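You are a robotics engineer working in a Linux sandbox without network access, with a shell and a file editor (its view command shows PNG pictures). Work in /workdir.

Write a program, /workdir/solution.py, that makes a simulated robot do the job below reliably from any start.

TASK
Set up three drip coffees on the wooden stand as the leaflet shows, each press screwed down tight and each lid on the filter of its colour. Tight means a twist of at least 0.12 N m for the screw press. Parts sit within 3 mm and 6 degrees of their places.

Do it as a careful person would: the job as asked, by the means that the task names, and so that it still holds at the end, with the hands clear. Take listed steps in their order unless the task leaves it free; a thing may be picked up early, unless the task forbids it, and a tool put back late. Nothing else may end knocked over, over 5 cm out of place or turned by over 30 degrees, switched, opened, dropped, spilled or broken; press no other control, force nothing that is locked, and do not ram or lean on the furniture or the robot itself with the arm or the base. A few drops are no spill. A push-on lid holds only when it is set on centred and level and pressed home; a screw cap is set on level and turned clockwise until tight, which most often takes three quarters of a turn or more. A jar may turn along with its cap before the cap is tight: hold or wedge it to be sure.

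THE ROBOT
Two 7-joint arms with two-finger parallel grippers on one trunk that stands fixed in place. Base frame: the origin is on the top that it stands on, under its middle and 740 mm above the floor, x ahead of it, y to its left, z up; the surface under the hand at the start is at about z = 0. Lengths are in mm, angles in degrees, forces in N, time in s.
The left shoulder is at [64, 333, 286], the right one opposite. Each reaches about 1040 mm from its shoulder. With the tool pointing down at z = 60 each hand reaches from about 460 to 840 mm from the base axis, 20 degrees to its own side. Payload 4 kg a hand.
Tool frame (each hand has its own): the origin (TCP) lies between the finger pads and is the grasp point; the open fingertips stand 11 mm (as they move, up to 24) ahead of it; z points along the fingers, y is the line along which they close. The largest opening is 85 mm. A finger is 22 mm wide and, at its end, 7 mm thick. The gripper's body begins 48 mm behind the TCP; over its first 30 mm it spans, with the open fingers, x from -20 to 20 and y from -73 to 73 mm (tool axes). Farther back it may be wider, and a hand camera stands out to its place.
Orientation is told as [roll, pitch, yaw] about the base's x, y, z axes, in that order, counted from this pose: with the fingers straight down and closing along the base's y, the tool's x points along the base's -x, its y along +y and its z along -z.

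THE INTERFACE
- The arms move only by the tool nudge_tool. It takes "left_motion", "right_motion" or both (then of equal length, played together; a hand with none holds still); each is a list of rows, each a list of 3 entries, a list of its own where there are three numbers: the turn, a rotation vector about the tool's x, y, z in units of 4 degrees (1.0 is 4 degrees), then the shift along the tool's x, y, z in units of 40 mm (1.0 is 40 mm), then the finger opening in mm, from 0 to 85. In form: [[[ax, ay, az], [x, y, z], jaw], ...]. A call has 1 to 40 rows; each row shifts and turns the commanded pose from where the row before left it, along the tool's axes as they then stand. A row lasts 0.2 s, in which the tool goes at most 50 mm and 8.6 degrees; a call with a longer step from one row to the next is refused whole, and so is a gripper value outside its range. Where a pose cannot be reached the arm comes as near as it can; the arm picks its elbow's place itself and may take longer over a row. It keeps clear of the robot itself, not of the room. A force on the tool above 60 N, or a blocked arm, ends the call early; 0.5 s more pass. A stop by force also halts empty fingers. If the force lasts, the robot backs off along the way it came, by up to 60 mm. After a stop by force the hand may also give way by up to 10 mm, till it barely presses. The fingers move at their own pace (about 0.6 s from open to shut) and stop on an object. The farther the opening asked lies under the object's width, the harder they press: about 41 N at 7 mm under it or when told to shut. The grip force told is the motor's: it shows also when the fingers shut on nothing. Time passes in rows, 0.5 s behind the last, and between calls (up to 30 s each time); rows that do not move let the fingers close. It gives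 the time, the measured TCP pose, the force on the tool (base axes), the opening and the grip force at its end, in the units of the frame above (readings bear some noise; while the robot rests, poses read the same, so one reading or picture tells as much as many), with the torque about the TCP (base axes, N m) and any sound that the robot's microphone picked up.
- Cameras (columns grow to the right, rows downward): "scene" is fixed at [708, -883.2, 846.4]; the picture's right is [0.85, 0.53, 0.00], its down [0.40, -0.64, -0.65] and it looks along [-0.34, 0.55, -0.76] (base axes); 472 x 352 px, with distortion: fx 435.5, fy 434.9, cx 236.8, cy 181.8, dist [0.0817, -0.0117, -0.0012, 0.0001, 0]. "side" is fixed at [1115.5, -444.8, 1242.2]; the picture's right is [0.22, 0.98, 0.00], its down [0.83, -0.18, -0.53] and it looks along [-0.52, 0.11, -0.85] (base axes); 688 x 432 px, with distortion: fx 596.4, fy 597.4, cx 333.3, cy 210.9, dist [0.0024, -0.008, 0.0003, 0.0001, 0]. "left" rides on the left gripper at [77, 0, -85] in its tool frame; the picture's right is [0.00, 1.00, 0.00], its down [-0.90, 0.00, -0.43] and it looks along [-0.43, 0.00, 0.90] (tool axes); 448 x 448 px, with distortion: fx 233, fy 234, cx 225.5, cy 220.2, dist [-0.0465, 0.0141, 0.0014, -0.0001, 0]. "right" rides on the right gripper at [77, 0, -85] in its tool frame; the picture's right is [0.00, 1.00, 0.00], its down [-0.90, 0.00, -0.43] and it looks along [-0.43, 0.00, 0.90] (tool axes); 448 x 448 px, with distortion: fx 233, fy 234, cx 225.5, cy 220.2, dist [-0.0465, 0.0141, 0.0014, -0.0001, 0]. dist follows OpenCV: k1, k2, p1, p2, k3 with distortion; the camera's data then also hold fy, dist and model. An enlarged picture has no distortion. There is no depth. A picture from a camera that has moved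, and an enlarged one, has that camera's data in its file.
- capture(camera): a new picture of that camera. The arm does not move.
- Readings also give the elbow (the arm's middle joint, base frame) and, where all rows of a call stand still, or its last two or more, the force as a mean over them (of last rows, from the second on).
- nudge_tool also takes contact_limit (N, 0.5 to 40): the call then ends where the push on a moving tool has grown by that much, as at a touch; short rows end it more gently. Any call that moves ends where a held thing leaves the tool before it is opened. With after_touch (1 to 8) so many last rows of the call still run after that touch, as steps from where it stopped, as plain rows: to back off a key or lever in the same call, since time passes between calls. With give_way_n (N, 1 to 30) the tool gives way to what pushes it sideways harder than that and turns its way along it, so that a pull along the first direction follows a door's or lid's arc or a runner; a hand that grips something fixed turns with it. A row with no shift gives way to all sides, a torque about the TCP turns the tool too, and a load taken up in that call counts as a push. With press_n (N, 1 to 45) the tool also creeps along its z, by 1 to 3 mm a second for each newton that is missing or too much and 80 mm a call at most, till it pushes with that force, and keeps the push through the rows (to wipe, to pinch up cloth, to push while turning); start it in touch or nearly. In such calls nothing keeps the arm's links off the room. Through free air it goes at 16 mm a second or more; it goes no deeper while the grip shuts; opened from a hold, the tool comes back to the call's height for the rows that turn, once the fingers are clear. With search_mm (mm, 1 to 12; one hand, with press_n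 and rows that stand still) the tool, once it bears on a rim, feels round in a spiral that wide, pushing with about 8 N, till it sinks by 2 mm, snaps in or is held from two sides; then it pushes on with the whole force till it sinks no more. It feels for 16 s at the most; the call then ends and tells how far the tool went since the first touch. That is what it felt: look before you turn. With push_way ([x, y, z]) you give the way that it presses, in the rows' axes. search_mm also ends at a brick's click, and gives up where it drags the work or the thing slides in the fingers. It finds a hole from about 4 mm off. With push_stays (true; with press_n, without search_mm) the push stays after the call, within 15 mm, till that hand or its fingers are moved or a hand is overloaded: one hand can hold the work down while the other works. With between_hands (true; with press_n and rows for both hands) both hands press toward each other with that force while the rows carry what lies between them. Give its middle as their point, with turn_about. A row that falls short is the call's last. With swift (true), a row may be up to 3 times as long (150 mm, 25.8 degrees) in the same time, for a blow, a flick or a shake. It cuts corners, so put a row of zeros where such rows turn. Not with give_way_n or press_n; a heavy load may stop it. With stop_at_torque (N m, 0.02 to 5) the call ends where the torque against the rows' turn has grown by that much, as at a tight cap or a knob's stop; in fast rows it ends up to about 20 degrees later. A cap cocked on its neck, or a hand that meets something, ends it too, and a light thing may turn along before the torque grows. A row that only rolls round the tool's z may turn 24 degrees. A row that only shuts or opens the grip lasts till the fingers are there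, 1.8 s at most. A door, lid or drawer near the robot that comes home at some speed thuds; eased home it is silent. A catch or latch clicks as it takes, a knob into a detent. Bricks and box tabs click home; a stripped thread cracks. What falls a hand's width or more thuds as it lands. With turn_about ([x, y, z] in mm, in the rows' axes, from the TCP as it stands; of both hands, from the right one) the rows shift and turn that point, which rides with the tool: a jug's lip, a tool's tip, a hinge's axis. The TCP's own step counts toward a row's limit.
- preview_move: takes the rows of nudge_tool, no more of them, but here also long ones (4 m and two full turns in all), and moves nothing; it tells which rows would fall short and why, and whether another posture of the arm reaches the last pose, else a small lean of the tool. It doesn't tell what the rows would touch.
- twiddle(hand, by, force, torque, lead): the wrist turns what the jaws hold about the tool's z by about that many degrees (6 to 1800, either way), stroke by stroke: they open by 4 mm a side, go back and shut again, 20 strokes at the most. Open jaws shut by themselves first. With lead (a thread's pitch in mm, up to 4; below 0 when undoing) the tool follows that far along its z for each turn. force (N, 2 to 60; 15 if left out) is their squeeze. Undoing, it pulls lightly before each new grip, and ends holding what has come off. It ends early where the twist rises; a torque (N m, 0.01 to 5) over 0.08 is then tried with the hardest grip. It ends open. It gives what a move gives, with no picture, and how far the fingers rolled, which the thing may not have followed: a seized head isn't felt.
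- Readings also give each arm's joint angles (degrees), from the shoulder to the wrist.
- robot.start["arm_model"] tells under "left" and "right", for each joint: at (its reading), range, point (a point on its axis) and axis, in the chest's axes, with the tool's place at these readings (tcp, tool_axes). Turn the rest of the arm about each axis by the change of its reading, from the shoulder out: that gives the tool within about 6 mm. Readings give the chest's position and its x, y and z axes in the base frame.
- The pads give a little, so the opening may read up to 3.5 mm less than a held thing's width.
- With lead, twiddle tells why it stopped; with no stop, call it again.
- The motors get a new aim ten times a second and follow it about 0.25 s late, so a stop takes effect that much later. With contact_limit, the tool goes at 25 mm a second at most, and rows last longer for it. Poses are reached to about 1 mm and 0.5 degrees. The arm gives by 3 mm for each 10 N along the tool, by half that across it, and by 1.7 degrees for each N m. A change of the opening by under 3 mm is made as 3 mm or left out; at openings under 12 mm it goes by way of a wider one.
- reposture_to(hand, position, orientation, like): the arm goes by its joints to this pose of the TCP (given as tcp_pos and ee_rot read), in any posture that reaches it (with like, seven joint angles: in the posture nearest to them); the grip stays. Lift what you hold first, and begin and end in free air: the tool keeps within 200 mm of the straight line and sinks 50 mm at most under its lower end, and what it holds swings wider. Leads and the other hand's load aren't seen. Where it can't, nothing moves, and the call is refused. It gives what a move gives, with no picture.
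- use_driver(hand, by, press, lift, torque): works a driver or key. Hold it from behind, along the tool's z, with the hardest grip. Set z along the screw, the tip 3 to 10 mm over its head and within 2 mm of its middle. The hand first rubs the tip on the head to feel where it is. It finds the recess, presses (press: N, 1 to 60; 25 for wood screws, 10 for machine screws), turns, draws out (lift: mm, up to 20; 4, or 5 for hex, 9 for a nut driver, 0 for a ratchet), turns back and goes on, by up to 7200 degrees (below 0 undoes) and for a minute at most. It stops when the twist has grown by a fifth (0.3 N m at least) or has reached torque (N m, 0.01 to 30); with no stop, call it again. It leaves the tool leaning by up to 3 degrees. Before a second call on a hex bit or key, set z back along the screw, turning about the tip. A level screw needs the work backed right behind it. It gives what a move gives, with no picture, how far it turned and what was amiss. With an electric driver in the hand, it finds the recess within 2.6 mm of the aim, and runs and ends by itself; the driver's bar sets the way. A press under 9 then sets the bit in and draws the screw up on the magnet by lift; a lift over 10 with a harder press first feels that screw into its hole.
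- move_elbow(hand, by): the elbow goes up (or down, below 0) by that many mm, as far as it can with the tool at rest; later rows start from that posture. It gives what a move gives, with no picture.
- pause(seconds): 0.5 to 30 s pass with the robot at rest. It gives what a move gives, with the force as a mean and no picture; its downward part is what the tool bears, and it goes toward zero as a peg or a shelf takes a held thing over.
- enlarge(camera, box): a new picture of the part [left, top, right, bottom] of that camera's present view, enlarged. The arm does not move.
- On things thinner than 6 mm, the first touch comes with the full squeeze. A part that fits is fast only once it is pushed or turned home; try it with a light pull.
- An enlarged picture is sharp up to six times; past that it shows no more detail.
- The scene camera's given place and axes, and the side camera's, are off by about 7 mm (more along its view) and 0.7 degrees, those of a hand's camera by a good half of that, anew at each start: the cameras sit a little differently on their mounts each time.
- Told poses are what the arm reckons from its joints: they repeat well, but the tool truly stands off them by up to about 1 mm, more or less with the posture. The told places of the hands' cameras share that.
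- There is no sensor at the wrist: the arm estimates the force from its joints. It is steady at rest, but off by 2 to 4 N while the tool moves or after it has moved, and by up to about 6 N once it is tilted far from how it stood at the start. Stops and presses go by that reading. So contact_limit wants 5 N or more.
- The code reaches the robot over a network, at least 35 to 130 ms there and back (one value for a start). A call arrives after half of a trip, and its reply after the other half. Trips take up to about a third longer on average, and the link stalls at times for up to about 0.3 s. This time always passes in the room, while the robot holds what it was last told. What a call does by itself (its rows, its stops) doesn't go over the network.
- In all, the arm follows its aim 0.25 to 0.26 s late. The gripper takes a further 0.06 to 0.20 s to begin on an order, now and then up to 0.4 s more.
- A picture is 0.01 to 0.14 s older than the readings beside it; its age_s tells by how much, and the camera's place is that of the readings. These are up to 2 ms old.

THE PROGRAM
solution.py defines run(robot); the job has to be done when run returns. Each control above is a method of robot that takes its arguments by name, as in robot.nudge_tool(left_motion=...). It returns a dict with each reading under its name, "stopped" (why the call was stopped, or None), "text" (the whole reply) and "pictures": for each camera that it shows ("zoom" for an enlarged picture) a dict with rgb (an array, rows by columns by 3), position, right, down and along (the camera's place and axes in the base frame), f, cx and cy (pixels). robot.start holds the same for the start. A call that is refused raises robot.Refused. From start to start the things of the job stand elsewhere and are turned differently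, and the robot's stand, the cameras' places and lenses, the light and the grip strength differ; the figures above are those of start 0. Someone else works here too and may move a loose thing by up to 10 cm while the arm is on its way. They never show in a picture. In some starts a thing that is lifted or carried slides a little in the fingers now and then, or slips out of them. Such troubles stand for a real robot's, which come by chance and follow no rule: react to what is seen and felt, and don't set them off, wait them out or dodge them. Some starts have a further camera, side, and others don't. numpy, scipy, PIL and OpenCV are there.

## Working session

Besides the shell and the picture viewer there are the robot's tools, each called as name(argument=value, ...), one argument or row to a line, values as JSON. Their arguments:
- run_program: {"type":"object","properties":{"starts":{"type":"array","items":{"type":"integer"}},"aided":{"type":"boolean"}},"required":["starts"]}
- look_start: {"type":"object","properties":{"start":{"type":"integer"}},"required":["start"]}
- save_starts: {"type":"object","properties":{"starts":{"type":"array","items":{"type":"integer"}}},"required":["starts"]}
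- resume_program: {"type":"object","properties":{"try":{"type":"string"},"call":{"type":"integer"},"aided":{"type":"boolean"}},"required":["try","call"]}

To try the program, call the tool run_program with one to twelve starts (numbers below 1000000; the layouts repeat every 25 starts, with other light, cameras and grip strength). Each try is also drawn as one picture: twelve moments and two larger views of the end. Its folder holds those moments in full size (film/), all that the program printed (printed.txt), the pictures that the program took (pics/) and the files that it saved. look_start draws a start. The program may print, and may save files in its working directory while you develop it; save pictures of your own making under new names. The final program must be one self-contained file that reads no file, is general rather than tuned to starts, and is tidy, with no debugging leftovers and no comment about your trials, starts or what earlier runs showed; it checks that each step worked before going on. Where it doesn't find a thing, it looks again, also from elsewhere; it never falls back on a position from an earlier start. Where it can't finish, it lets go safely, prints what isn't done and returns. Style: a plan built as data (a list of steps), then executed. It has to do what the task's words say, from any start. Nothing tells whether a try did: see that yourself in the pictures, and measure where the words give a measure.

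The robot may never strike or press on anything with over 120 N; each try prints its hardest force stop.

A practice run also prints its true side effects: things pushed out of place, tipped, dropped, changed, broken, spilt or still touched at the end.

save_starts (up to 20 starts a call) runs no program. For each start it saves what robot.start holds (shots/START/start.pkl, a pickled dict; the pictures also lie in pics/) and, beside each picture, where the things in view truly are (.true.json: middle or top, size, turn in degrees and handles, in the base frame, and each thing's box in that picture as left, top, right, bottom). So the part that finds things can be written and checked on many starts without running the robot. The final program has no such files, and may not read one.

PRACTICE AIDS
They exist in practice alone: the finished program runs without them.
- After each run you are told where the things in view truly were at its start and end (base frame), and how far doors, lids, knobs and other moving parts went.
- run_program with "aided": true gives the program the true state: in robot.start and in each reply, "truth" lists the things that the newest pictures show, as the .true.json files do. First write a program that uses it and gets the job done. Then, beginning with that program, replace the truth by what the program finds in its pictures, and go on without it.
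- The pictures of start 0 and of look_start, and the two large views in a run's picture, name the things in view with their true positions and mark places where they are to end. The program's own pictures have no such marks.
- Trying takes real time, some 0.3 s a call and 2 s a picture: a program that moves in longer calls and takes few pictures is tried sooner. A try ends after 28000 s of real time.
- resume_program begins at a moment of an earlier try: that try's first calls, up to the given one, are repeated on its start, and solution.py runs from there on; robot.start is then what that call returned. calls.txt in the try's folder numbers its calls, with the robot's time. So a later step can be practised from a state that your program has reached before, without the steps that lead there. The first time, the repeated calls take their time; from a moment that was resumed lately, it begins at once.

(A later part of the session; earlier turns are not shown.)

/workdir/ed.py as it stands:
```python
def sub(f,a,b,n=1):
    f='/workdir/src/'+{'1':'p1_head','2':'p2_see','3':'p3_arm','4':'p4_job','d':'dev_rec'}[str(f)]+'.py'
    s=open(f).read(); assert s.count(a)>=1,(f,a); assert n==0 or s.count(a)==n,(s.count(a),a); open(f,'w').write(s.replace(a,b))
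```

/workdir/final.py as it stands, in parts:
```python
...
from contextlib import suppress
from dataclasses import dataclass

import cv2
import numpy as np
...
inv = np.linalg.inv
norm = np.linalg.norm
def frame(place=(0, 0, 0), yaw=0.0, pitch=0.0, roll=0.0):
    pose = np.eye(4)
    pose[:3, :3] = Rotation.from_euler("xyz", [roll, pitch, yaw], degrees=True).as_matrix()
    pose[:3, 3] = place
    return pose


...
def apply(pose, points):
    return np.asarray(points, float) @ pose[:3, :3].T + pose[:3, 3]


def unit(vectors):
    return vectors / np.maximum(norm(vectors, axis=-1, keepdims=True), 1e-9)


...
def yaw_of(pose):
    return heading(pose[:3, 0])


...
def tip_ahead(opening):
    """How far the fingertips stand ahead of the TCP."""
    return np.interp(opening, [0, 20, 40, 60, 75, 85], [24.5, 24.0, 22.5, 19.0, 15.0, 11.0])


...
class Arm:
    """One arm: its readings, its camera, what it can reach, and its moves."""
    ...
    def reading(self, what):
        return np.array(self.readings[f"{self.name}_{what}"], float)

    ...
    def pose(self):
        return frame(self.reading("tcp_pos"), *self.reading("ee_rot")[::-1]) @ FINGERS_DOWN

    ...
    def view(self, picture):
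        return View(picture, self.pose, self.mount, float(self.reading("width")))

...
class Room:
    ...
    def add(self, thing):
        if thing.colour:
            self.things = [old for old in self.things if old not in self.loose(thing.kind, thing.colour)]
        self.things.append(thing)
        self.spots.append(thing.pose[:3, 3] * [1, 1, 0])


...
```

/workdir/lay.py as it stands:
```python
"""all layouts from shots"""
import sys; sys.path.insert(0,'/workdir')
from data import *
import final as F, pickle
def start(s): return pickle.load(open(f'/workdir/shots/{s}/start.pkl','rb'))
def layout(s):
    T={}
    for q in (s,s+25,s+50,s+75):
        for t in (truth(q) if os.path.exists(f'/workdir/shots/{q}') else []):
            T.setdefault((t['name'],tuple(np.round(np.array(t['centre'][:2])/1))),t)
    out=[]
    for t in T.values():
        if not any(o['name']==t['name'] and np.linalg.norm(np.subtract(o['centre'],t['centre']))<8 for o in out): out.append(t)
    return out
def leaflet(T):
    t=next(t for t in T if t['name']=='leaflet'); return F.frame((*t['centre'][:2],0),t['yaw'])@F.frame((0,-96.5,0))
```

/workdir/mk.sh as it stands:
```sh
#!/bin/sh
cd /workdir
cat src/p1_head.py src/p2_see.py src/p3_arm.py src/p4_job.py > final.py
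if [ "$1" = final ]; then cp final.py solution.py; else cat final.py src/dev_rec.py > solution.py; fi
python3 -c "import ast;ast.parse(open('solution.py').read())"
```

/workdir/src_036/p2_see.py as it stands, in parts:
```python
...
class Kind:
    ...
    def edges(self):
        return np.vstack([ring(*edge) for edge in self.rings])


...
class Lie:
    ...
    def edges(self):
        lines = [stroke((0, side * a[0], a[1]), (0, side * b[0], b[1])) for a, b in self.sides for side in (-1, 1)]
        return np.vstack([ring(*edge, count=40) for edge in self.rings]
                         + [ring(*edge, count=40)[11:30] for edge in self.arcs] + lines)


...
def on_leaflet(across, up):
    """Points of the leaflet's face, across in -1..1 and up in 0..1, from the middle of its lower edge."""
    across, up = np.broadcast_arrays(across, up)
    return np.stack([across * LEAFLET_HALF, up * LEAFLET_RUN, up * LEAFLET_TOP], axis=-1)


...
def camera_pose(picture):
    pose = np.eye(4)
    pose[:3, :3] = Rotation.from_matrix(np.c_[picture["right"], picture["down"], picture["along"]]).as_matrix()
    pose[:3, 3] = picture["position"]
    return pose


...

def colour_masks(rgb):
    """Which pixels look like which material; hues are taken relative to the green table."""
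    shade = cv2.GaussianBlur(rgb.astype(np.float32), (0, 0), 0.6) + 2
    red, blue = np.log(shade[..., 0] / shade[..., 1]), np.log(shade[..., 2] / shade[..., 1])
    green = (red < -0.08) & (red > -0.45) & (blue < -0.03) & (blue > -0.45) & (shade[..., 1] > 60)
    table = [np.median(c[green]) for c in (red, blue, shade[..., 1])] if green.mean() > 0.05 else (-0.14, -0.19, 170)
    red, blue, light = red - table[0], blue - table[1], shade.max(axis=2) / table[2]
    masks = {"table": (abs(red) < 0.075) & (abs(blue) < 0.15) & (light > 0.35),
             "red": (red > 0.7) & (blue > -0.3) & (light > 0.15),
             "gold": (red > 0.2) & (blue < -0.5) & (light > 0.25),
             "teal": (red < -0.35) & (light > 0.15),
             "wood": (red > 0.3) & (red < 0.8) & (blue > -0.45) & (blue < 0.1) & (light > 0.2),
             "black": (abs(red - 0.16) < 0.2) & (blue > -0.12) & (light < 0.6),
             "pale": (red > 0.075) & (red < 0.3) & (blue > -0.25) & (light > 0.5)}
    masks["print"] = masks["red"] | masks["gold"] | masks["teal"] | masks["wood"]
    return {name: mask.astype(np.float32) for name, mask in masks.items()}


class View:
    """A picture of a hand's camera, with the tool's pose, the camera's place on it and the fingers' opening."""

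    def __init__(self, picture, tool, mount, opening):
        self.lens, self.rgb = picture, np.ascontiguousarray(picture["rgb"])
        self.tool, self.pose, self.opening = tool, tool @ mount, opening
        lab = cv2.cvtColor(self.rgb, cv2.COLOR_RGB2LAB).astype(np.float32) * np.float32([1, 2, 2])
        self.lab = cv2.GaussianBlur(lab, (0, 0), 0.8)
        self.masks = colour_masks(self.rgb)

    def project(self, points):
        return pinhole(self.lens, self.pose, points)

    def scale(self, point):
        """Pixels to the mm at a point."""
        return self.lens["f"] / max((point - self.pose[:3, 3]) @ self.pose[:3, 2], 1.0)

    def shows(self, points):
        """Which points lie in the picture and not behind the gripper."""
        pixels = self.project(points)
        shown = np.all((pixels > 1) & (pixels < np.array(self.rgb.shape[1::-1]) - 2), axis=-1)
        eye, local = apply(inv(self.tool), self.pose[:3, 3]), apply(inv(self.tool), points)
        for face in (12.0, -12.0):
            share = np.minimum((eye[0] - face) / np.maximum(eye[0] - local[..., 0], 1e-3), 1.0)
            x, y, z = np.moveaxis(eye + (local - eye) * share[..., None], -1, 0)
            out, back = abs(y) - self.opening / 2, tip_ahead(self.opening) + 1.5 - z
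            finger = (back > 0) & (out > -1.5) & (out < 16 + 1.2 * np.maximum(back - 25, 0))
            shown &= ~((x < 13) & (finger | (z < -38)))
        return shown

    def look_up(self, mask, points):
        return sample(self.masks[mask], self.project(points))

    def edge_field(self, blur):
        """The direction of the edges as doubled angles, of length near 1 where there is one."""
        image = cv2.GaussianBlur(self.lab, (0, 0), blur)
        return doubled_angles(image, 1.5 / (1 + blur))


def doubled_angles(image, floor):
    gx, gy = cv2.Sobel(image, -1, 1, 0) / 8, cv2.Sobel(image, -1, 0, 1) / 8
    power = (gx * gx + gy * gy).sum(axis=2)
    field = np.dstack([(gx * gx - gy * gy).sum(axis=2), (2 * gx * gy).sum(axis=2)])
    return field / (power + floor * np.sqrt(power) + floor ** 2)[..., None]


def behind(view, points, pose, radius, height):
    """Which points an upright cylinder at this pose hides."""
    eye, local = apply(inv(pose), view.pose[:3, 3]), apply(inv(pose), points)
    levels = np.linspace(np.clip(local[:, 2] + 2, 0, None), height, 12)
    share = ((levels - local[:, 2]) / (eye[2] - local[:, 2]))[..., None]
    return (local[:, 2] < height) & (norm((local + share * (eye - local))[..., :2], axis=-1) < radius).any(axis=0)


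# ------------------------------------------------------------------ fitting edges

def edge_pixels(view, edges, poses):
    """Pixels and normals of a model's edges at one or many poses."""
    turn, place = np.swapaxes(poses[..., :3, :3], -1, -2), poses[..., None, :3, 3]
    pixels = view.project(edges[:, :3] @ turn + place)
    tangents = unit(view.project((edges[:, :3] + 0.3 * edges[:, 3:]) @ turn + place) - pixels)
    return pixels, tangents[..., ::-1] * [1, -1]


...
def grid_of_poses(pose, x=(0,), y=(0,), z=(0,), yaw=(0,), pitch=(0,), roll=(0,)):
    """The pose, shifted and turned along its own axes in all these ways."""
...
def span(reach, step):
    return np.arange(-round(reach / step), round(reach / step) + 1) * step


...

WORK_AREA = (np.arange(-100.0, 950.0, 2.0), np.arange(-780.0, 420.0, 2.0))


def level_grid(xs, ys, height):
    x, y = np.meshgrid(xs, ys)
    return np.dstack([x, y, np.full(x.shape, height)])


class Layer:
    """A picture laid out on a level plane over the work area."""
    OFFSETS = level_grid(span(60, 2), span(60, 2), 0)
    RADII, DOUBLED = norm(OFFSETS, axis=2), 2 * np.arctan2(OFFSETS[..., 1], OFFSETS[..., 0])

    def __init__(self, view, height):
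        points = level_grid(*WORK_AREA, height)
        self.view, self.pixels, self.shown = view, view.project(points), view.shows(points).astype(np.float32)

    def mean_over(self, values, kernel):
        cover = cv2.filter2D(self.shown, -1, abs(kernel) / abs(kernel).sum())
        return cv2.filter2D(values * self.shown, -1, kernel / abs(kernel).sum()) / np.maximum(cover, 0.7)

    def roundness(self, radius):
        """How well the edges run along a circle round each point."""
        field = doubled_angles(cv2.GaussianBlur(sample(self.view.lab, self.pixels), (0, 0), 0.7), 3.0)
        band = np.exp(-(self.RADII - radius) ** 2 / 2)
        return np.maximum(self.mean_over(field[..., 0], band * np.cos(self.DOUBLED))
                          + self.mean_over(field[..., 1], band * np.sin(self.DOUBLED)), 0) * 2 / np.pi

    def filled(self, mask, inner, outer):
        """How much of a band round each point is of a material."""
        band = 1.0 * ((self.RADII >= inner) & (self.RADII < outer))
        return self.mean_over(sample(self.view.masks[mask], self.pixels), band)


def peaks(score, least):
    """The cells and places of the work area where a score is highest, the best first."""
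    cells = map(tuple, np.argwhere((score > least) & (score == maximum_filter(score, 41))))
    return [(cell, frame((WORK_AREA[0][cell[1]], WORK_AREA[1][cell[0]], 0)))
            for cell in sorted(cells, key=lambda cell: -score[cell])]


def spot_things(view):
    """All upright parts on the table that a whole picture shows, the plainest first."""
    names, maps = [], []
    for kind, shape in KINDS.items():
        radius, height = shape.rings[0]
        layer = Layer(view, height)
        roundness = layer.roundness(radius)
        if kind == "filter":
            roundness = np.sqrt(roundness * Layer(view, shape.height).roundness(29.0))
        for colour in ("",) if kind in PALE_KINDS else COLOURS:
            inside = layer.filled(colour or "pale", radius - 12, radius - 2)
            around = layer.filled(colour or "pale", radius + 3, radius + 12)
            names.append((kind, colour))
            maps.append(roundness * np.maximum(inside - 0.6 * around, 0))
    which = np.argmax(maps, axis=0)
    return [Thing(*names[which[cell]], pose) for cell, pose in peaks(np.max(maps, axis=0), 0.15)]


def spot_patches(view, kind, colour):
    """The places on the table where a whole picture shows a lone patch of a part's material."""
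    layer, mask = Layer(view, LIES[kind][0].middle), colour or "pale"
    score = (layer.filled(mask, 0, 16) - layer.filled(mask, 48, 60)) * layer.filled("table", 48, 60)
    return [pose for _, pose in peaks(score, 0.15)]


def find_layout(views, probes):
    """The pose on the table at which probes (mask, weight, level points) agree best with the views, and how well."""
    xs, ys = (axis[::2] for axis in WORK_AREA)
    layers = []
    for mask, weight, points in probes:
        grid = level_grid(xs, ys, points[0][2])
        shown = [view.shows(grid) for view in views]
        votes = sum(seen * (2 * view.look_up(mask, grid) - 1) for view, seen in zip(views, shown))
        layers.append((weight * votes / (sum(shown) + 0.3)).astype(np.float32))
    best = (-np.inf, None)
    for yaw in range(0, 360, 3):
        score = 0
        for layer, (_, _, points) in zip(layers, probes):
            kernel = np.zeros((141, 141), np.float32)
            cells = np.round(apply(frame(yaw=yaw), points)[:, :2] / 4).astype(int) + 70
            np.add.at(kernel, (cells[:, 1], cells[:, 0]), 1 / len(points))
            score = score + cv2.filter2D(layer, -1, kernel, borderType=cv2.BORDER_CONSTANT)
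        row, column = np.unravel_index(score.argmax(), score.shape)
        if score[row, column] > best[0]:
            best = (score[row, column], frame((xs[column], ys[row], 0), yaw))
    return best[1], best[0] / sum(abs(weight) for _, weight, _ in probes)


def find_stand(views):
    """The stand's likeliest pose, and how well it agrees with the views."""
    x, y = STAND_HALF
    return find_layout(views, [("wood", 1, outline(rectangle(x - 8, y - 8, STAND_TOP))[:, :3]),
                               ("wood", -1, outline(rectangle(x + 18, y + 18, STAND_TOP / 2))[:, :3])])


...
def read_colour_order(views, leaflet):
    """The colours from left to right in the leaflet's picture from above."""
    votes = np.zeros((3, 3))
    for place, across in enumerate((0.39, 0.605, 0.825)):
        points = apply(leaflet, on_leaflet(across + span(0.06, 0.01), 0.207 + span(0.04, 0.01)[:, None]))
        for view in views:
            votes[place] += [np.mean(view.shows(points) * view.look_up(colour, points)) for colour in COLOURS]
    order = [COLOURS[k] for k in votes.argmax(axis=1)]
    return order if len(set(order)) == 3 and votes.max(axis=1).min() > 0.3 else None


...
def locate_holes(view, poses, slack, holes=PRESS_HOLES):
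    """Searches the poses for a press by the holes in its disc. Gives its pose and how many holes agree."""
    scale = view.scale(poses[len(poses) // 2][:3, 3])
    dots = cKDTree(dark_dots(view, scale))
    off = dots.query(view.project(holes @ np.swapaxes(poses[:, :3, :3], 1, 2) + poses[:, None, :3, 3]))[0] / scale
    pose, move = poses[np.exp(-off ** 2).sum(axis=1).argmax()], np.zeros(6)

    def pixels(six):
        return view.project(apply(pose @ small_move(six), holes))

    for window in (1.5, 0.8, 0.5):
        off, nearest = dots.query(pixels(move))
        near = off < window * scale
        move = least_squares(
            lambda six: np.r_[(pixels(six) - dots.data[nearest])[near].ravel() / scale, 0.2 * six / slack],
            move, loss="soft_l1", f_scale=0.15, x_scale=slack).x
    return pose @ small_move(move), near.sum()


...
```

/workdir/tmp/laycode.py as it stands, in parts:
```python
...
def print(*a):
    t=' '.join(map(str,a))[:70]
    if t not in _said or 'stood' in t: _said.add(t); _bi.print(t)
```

```bash
cd /workdir && cp -r src src_pre_gen && python3 - <<'E'
from ed import sub
sub(2,'''def colour_masks(rgb):
    """Which pixels look like which material; hues are taken relative to the green table."""
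    shade = cv2.GaussianBlur(rgb.astype(np.float32), (0, 0), 0.6) + 2
    red, blue = np.log(shade[..., 0] / shade[..., 1]), np.log(shade[..., 2] / shade[..., 1])
    green = (red < -0.08) & (red > -0.45) & (blue < -0.03) & (blue > -0.45) & (shade[..., 1] > 60)
    table = [np.median(c[green]) for c in (red, blue, shade[..., 1])] if green.mean() > 0.05 else (-0.14, -0.19, 170)
    red, blue, light = red - table[0], blue - table[1], shade.max(axis=2) / table[2]
''','''def hues(rgb):
    """Each pixel's red and blue against its green, as logarithms, and its brightness."""
    shade = cv2.GaussianBlur(rgb.astype(np.float32), (0, 0), 0.6) + 2
    return np.log(shade[..., 0] / shade[..., 1]), np.log(shade[..., 2] / shade[..., 1]), shade.max(axis=2)


def table_colour(rgb, otherwise=(-0.15, -0.18, 165.0)):
    """The hues of the green table in a picture, if enough of it shows."""
    red, blue, light = hues(rgb)
    green = (abs(red + blue + 0.35) < 0.12) & (abs(red - blue) < 0.4) & (light > 60)
    return [np.median(values[green]) for values in (red, blue, light)] if green.mean() > 0.05 else otherwise


def colour_masks(rgb, table):
    """Which pixels look like which material; hues are taken relative to the table's."""
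    red, blue, light = hues(rgb)
    red, blue, light = red - table[0], blue - table[1], light / table[2]
''')
sub(2,'''class View:
    """A picture of a hand's camera, with the tool's pose, the camera's place on it and the fingers' opening."""

    def __init__(self, picture, tool, mount, opening):
        self.lens, self.rgb = picture, np.ascontiguousarray(picture["rgb"])
        self.tool, self.pose, self.opening = tool, tool @ mount, opening
        lab = cv2.cvtColor(self.rgb, cv2.COLOR_RGB2LAB).astype(np.float32) * np.float32([1, 2, 2])
        self.lab = cv2.GaussianBlur(lab, (0, 0), 0.8)
        self.masks = colour_masks(self.rgb)
''','''class View:
    """A picture with its camera's pose, and with a whole picture of that camera that tells its colour cast."""

    def __init__(self, picture, pose, whole):
        self.lens, self.rgb, self.pose, self.whole = picture, np.ascontiguousarray(picture["rgb"]), pose, whole

    @cached_property
    def lab(self):
        lab = cv2.cvtColor(self.rgb, cv2.COLOR_RGB2LAB).astype(np.float32) * np.float32([1, 2, 2])
        return cv2.GaussianBlur(lab, (0, 0), 0.8)

    @cached_property
    def masks(self):
        return colour_masks(self.rgb, table_colour(self.rgb, table_colour(self.whole["rgb"])))
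''')
sub(2,'''    def shows(self, points):
        """Which points lie in the picture and not behind the gripper."""
        pixels = self.project(points)
        shown = np.all((pixels > 1) & (pixels < np.array(self.rgb.shape[1::-1]) - 2), axis=-1)
        eye, local = apply(inv(self.tool), self.pose[:3, 3]), apply(inv(self.tool), points)
        for face in (12.0, -12.0):
            share = np.minimum((eye[0] - face) / np.maximum(eye[0] - local[..., 0], 1e-3), 1.0)
            x, y, z = np.moveaxis(eye + (local - eye) * share[..., None], -1, 0)
            out, back = abs(y) - self.opening / 2, tip_ahead(self.opening) + 1.5 - z
            finger = (back > 0) & (out > -1.5) & (out < 16 + 1.2 * np.maximum(back - 25, 0))
            shown &= ~((x < 13) & (finger | (z < -38)))
        return shown
''','''    def shows(self, points):
        pixels = self.project(points)
        return np.all((pixels > 1) & (pixels < np.array(self.rgb.shape[1::-1]) - 2), axis=-1)
''')
sub(2,'''        return doubled_angles(image, 1.5 / (1 + blur))

''','''        return doubled_angles(image, 1.5 / (1 + blur))


class HandView(View):
    """A picture of a hand's camera, in which the gripper hides things."""

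    def __init__(self, picture, tool, mount, whole, opening):
        super().__init__(picture, tool @ mount, whole)
        self.tool, self.opening = tool, opening

    def shows(self, points):
        shown = super().shows(points)
        eye, local = apply(inv(self.tool), self.pose[:3, 3]), apply(inv(self.tool), points)
        for face in (12.0, -12.0):
            share = np.minimum((eye[0] - face) / np.maximum(eye[0] - local[..., 0], 1e-3), 1.0)
            x, y, z = np.moveaxis(eye + (local - eye) * share[..., None], -1, 0)
            out, back = abs(y) - self.opening / 2, tip_ahead(self.opening) + 1.5 - z
            finger = (back > 0) & (out > -1.5) & (out < 16 + 1.2 * np.maximum(back - 25, 0))
            shown &= ~((x < 13) & (finger | (z < -38)))
        return shown

''')
sub(1,'from dataclasses import dataclass\n','from dataclasses import dataclass\nfrom functools import cached_property\n')
sub(3,'return View(picture, self.pose, self.mount, float(self.reading("width")))','return HandView(picture, self.pose, self.mount, self.lens, float(self.reading("width")))')
# areas
sub(2,'''WORK_AREA = (np.arange(-100.0, 950.0, 2.0), np.arange(-780.0, 420.0, 2.0))


def level_grid''','''def level_grid''')
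sub(2,'''    """A picture laid out on a level plane over the work area."""''','''    """A picture laid out on a level plane under its camera."""''')
sub(2,'''        points = level_grid(*WORK_AREA, height)
        self.view, self.pixels, self.shown = view, view.project(points), view.shows(points).astype(np.float32)
''','''        self.points = level_grid(span(550, 2), span(550, 2), height) + view.pose[:3, 3] * [1, 1, 0]
        self.view, self.pixels, self.shown = view, view.project(self.points), view.shows(self.points).astype(np.float32)
''')
sub(2,'''

def peaks(score, least):
    """The cells and places of the work area where a score is highest, the best first."""
    cells = map(tuple, np.argwhere((score > least) & (score == maximum_filter(score, 41))))
    return [(cell, frame((WORK_AREA[0][cell[1]], WORK_AREA[1][cell[0]], 0)))
            for cell in sorted(cells, key=lambda cell: -score[cell])]
''','''
    def peaks(self, score):
        """The cells, with their places on the table, where a score is highest; the best first."""
        cells = map(tuple, np.argwhere((score > 0.15) & (score == maximum_filter(score, 41))))
        return [(cell, frame(self.points[cell] * [1, 1, 0])) for cell in sorted(cells, key=lambda cell: -score[cell])]
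''')
sub(2,'peaks(np.max(maps, axis=0), 0.15)]','layer.peaks(np.max(maps, axis=0))]')
sub(2,'in peaks(score, 0.15)]','in layer.peaks(score)]')
s=open('src/p2_see.py').read()
a=s.index('def find_layout'); b=s.index('def find_stand')
s=s[:a]+'''def votes(views, mask, points):
    """From -1 to 1, how surely the views show a material at these points."""
    shown = [view.shows(points) for view in views]
    return sum(seen * (2 * view.look_up(mask, points) - 1) for view, seen in zip(views, shown)) / (sum(shown) + 0.3)


def find_layout(views, probes):
    """The pose on the table at which probes (mask, weight, level points) agree best with the views, and how well."""
    xs, ys, half = 350 + span(900, 8), span(1000, 8), int(max(norm(probe[2], axis=1).max() for probe in probes) / 8) + 1
    layers = [cv2.resize(weight * votes(views, mask, level_grid(350 + span(900, 4), span(1000, 4), points[0][2])),
                         (len(xs), len(ys)), interpolation=cv2.INTER_AREA) for mask, weight, points in probes]
    rough = []
    for yaw in range(0, 360, 4):
        score = 0
        for layer, (_, _, points) in zip(layers, probes):
            kernel = np.zeros((2 * half + 1, 2 * half + 1))
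            cells = np.round(apply(frame(yaw=yaw), points)[:, :2] / 8).astype(int) + half
            np.add.at(kernel, (cells[:, 1], cells[:, 0]), 1 / len(points))
            score = score + cv2.filter2D(layer, -1, kernel, borderType=cv2.BORDER_CONSTANT)
        row, column = np.unravel_index(score.argmax(), score.shape)
        rough.append((score[row, column], xs[column], ys[row], yaw))
    _, x, y, yaw = max(rough)
    poses = grid_of_poses(frame((x, y, 0), yaw), span(15, 3), span(15, 3), yaw=span(4, 1))
    scores = sum(weight * votes(views, mask, apply(poses, points)).mean(axis=1) for mask, weight, points in probes)
    return poses[scores.argmax()], scores.max() / sum(abs(weight) for _, weight, _ in probes)


'''+s[b:]
s=s.replace('''    votes = np.zeros((3, 3))''','''    shares = np.zeros((3, 3))''').replace('votes[place] +=','shares[place] +=').replace('in votes.argmax','in shares.argmax').replace('and votes.max','and shares.max')
open('src/p2_see.py','w').write(s)
sub(1,'''    return np.asarray(points, float) @ pose[:3, :3].T + pose[:3, 3]
''','''    """Points as one pose, or each of many poses, carries them."""
    place = pose[:3, 3] if pose.ndim == 2 else pose[:, None, :3, 3]
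    return np.asarray(points, float) @ np.swapaxes(pose[..., :3, :3], -1, -2) + place
''')
sub(2,'''    turn, place = np.swapaxes(poses[..., :3, :3], -1, -2), poses[..., None, :3, 3]
    pixels = view.project(edges[:, :3] @ turn + place)
    tangents = unit(view.project((edges[:, :3] + 0.3 * edges[:, 3:]) @ turn + place) - pixels)
''','''    pixels = view.project(apply(poses, edges[:, :3]))
    tangents = unit(view.project(apply(poses, edges[:, :3] + 0.3 * edges[:, 3:])) - pixels)
''')
sub(2,'view.project(holes @ np.swapaxes(poses[:, :3, :3], 1, 2) + poses[:, None, :3, 3])','view.project(apply(poses, holes))')
E
./mk.sh; cat > tmp/lf.py <<'E'
import sys; sys.path.insert(0,'/workdir')
import os; os.environ['OMP_NUM_THREADS']='1'
from lay import *
import numpy as np, time
from multiprocessing import Pool
cv2.setNumThreads(1)
class R: pass
def row(l,r_,u): return F.on_leaflet(np.linspace(l,r_,30),u)
P=[("print", 1, row(0.3, 0.91, 0.17)), ("print", 1, row(0.3, 0.91, 0.245)), ("print", 1, row(-0.33, 0.15, 0.14)),
        ("pale", 1, row(-0.95, 0.95, 0.04)), ("pale", 1, row(0.3, 0.95, 0.33)), ("pale", 1, row(-0.95, -0.4, 0.5)),
        ("table", 1, row(-1, 1, 0) - [0, 14, 0])]
P2=P+[("table",-1,row(-2.6,2.6,0)+[0,260,0]),("table",1,np.vstack([row(-2.6,-1.5,0),row(1.5,2.6,0)])+[0,170,0])]
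def one(s):
    S=start(s); r=R(); r.start=S
    arms=[F.Arm(r,n,S) for n in('left','right')]
    hv=[a.view(a.lens) for a in arms]; fv=[F.View(p,F.camera_pose(p),p) for k,p in S['pictures'].items() if k not in('left','right')]
    L=leaflet(layout(s%25)); out=f'{s}'; t=time.time()
    for views,Q in ((hv,P2),(hv+fv[:1],P2),(fv[:1],P2)):
        p,a=F.find_layout(views,Q); d=F.inv(L)@p
        out+=f' | {a:.2f} {d[0,3]:5.0f} {d[1,3]:5.0f} {F.yaw_of(d):4.0f}'
    return out+f' {time.time()-t:.0f}s'
if __name__=='__main__':
    with Pool(2) as p:
        for o in p.imap(one,sorted(int(x) for x in os.listdir('shots'))): print(o,flush=True)
E
time timeout 560 python3 tmp/lf.py
```

```text
0 | 0.44    -2    11   -2 | 0.59     1    -3   -0 | 0.61     7    -6   -2 18s
1 | 0.46    -3    14    1 | 0.56    22    15   -0 | 0.55    30    15   -0 13s
2 | 0.43     4     6   -0 | 0.67   -16     9   -1 | 0.64   -16     9   -0 13s
3 | 0.65     1     3   -1 | 0.59    12     2   -0 | 0.64    27    20   -1 14s
4 | 0.60     4     7   -0 | 0.66    13    10    1 | 0.63    -1    22   -2 19s
5 | 0.51     6     4    0 | 0.49   -17    10    0 | 0.55   -43    20   -1 12s
6 | 0.57     0     9    1 | 0.62     0     9    1 | 0.57    -5    15   -1 16s
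7 | 0.61    -1     9   -2 | 0.70    -0     9   -0 | 0.61    -6     9    1 12s
8 | 0.60     3     3   -1 | 0.42    -2     0   -3 | 0.54   -17   -19   -2 12s
9 | 0.62    -5     9   -1 | 0.66    -7     6   -2 | 0.50    -1     3   -1 12s
10 | 0.59     4     7   -1 | 0.42     1     9   -1 | 0.49   -11    27   -2 13s
11 | 0.42    -1    11   -1 | 0.44    54    69    2 | 0.60    48    69    1 11s
12 | 0.53     5     8   -2 | 0.56    10    -1   -2 | 0.53    13    -4   -2 13s
13 | 0.62    -3     6   -2 | 0.67    -6     6   -2 | 0.57    -8    11   -2 13s
14 | 0.51    -7    13   -1 | 0.70    -7    13   -1 | 0.58    -2    16   -1 16s
15 | 0.61   -12    -1   -2 | 0.65    -6    -1   -3 | 0.55     5    -8   -0 12s
16 | 0.56     0     7   -2 | 0.63    -8     7   -2 | 0.56    -0    16    1 12s
17 | 0.30    12     9   -2 | 0.51    10    11   -1 | 0.40     9    11   -1 18s
18 | 0.67    -2     6   -1 | 0.76     1     6   -1 | 0.67    -2     9   -1 11s
19 | 0.44    -3     5   -1 | 0.52    -8    -3   -0 | 0.51   -34    -3   -0 18s
20 | 0.48    -0     8   -2 | 0.52     3    10   -0 | 0.57    25    22    1 12s
21 | 0.35    -2    -7    1 | 0.41    30    23   -1 | 0.57    29    21   -1 12s
22 | 0.37     2    11   -1 | 0.49   -14    -5    1 | 0.61   -14    -8    1 14s
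23 | 0.63    -9     8   -1 | 0.36    14    22    2 | 0.60    28    39   -1 12s
24 | 0.60    -7     4   -2 | 0.43     2     1   -2 | 0.55   -12   -22   -2 12s
25 | 0.60     4     8   -2 | 0.63    -5    11   -2 | 0.53   -17    14   -3 13s
26 | 0.47    -1    11   -1 | 0.65    -0    14   -0 | 0.57    -0    14   -0 12s
27 | 0.42     7    15   -0 | 0.60    16    15   -0 | 0.57    33    31   -1 12s
28 | 0.57    -5    14   -1 | 0.68   -19    14   -1 | 0.56   -19    13   -1 13s
29 | 0.42    10     7   -1 | 0.55    -7     5   -1 | 0.52   -22     5   -0 12s
30 | 0.44    -4     1   -0 | 0.39    -2   -14    5 | 0.56    11   -28   -1 15s
31 | 0.60     6     6   -1 | 0.64     6     6    1 | 0.60    14    17   -2 13s
32 | 0.58     2     3   -1 | 0.61    -3     6   -1 | 0.55    -3    14   -1 12s
33 | 0.51     1     3   -1 | 0.59    12     5   -0 | 0.58    35    16   -0 12s
34 | 0.51    -4     3   -2 | 0.45    -1     8   -1 | 0.52    -5    18   -2 12s
35 | 0.36     3     9   -2 | 0.47   -11     4   -2 | 0.39   -16    -4    2 12s
36 | 0.60     5     5   -1 | 0.66     2     5   -1 | 0.58     2     8   -1 12s
37 | 0.58     1    10   -2 | 0.50    -1     0   -0 | 0.47   -22     1   -2 12s
40 | 0.46     1    12   -1 | 0.31    -2    15    1 | 0.25    15    43    1 12s
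43 | 0.48    -6    10   -1 | 0.52     4    11    1 | 0.49     6    28    0 13s
46 | 0.51    -6    10   -1 | 0.61     8     9   -1 | 0.56    24    18   -0 16s
53 | 0.53    -2     5   -1 | 0.66    -1    -1   -1 | 0.63    -8    -2   -1 12s
54 | 0.53     1     5   -1 | 0.57    -2    -4   -0 | 0.50   -14    -1   -1 13s
55 | 0.42     0    10    0 | 0.42    -5    10   -1 | 0.36    -5     6   -1 14s
58 | 0.58    -5     3   -1 | 0.75    -4     6   -1 | 0.65    -4     9   -2 13s
59 | 0.53    -4     3   -1 | 0.61   -19     6   -1 | 0.60   -38    17   -2 15s
62 | 0.47    -1     8   -0 | 0.62    -6     9   -0 | 0.59   -17    19   -1 16s
65 | 0.55    -6     1   -2 | 0.57     3    -2   -1 | 0.50    -0    -5   -1 17s
68 | 0.64     6     9   -1 | 0.71     4    11   -1 | 0.58    12    17    0 17s
71 | 0.51    -4     8   -2 | 0.62    -4     8   -1 | 0.55    -6     5   -1 14s
80 | 0.50    -3     4   -1 | 0.56    -2     6   -1 | 0.54    -8    18   -1 17s
real	5m51.644s
user	10m49.226s
sys	0m32.689s
```

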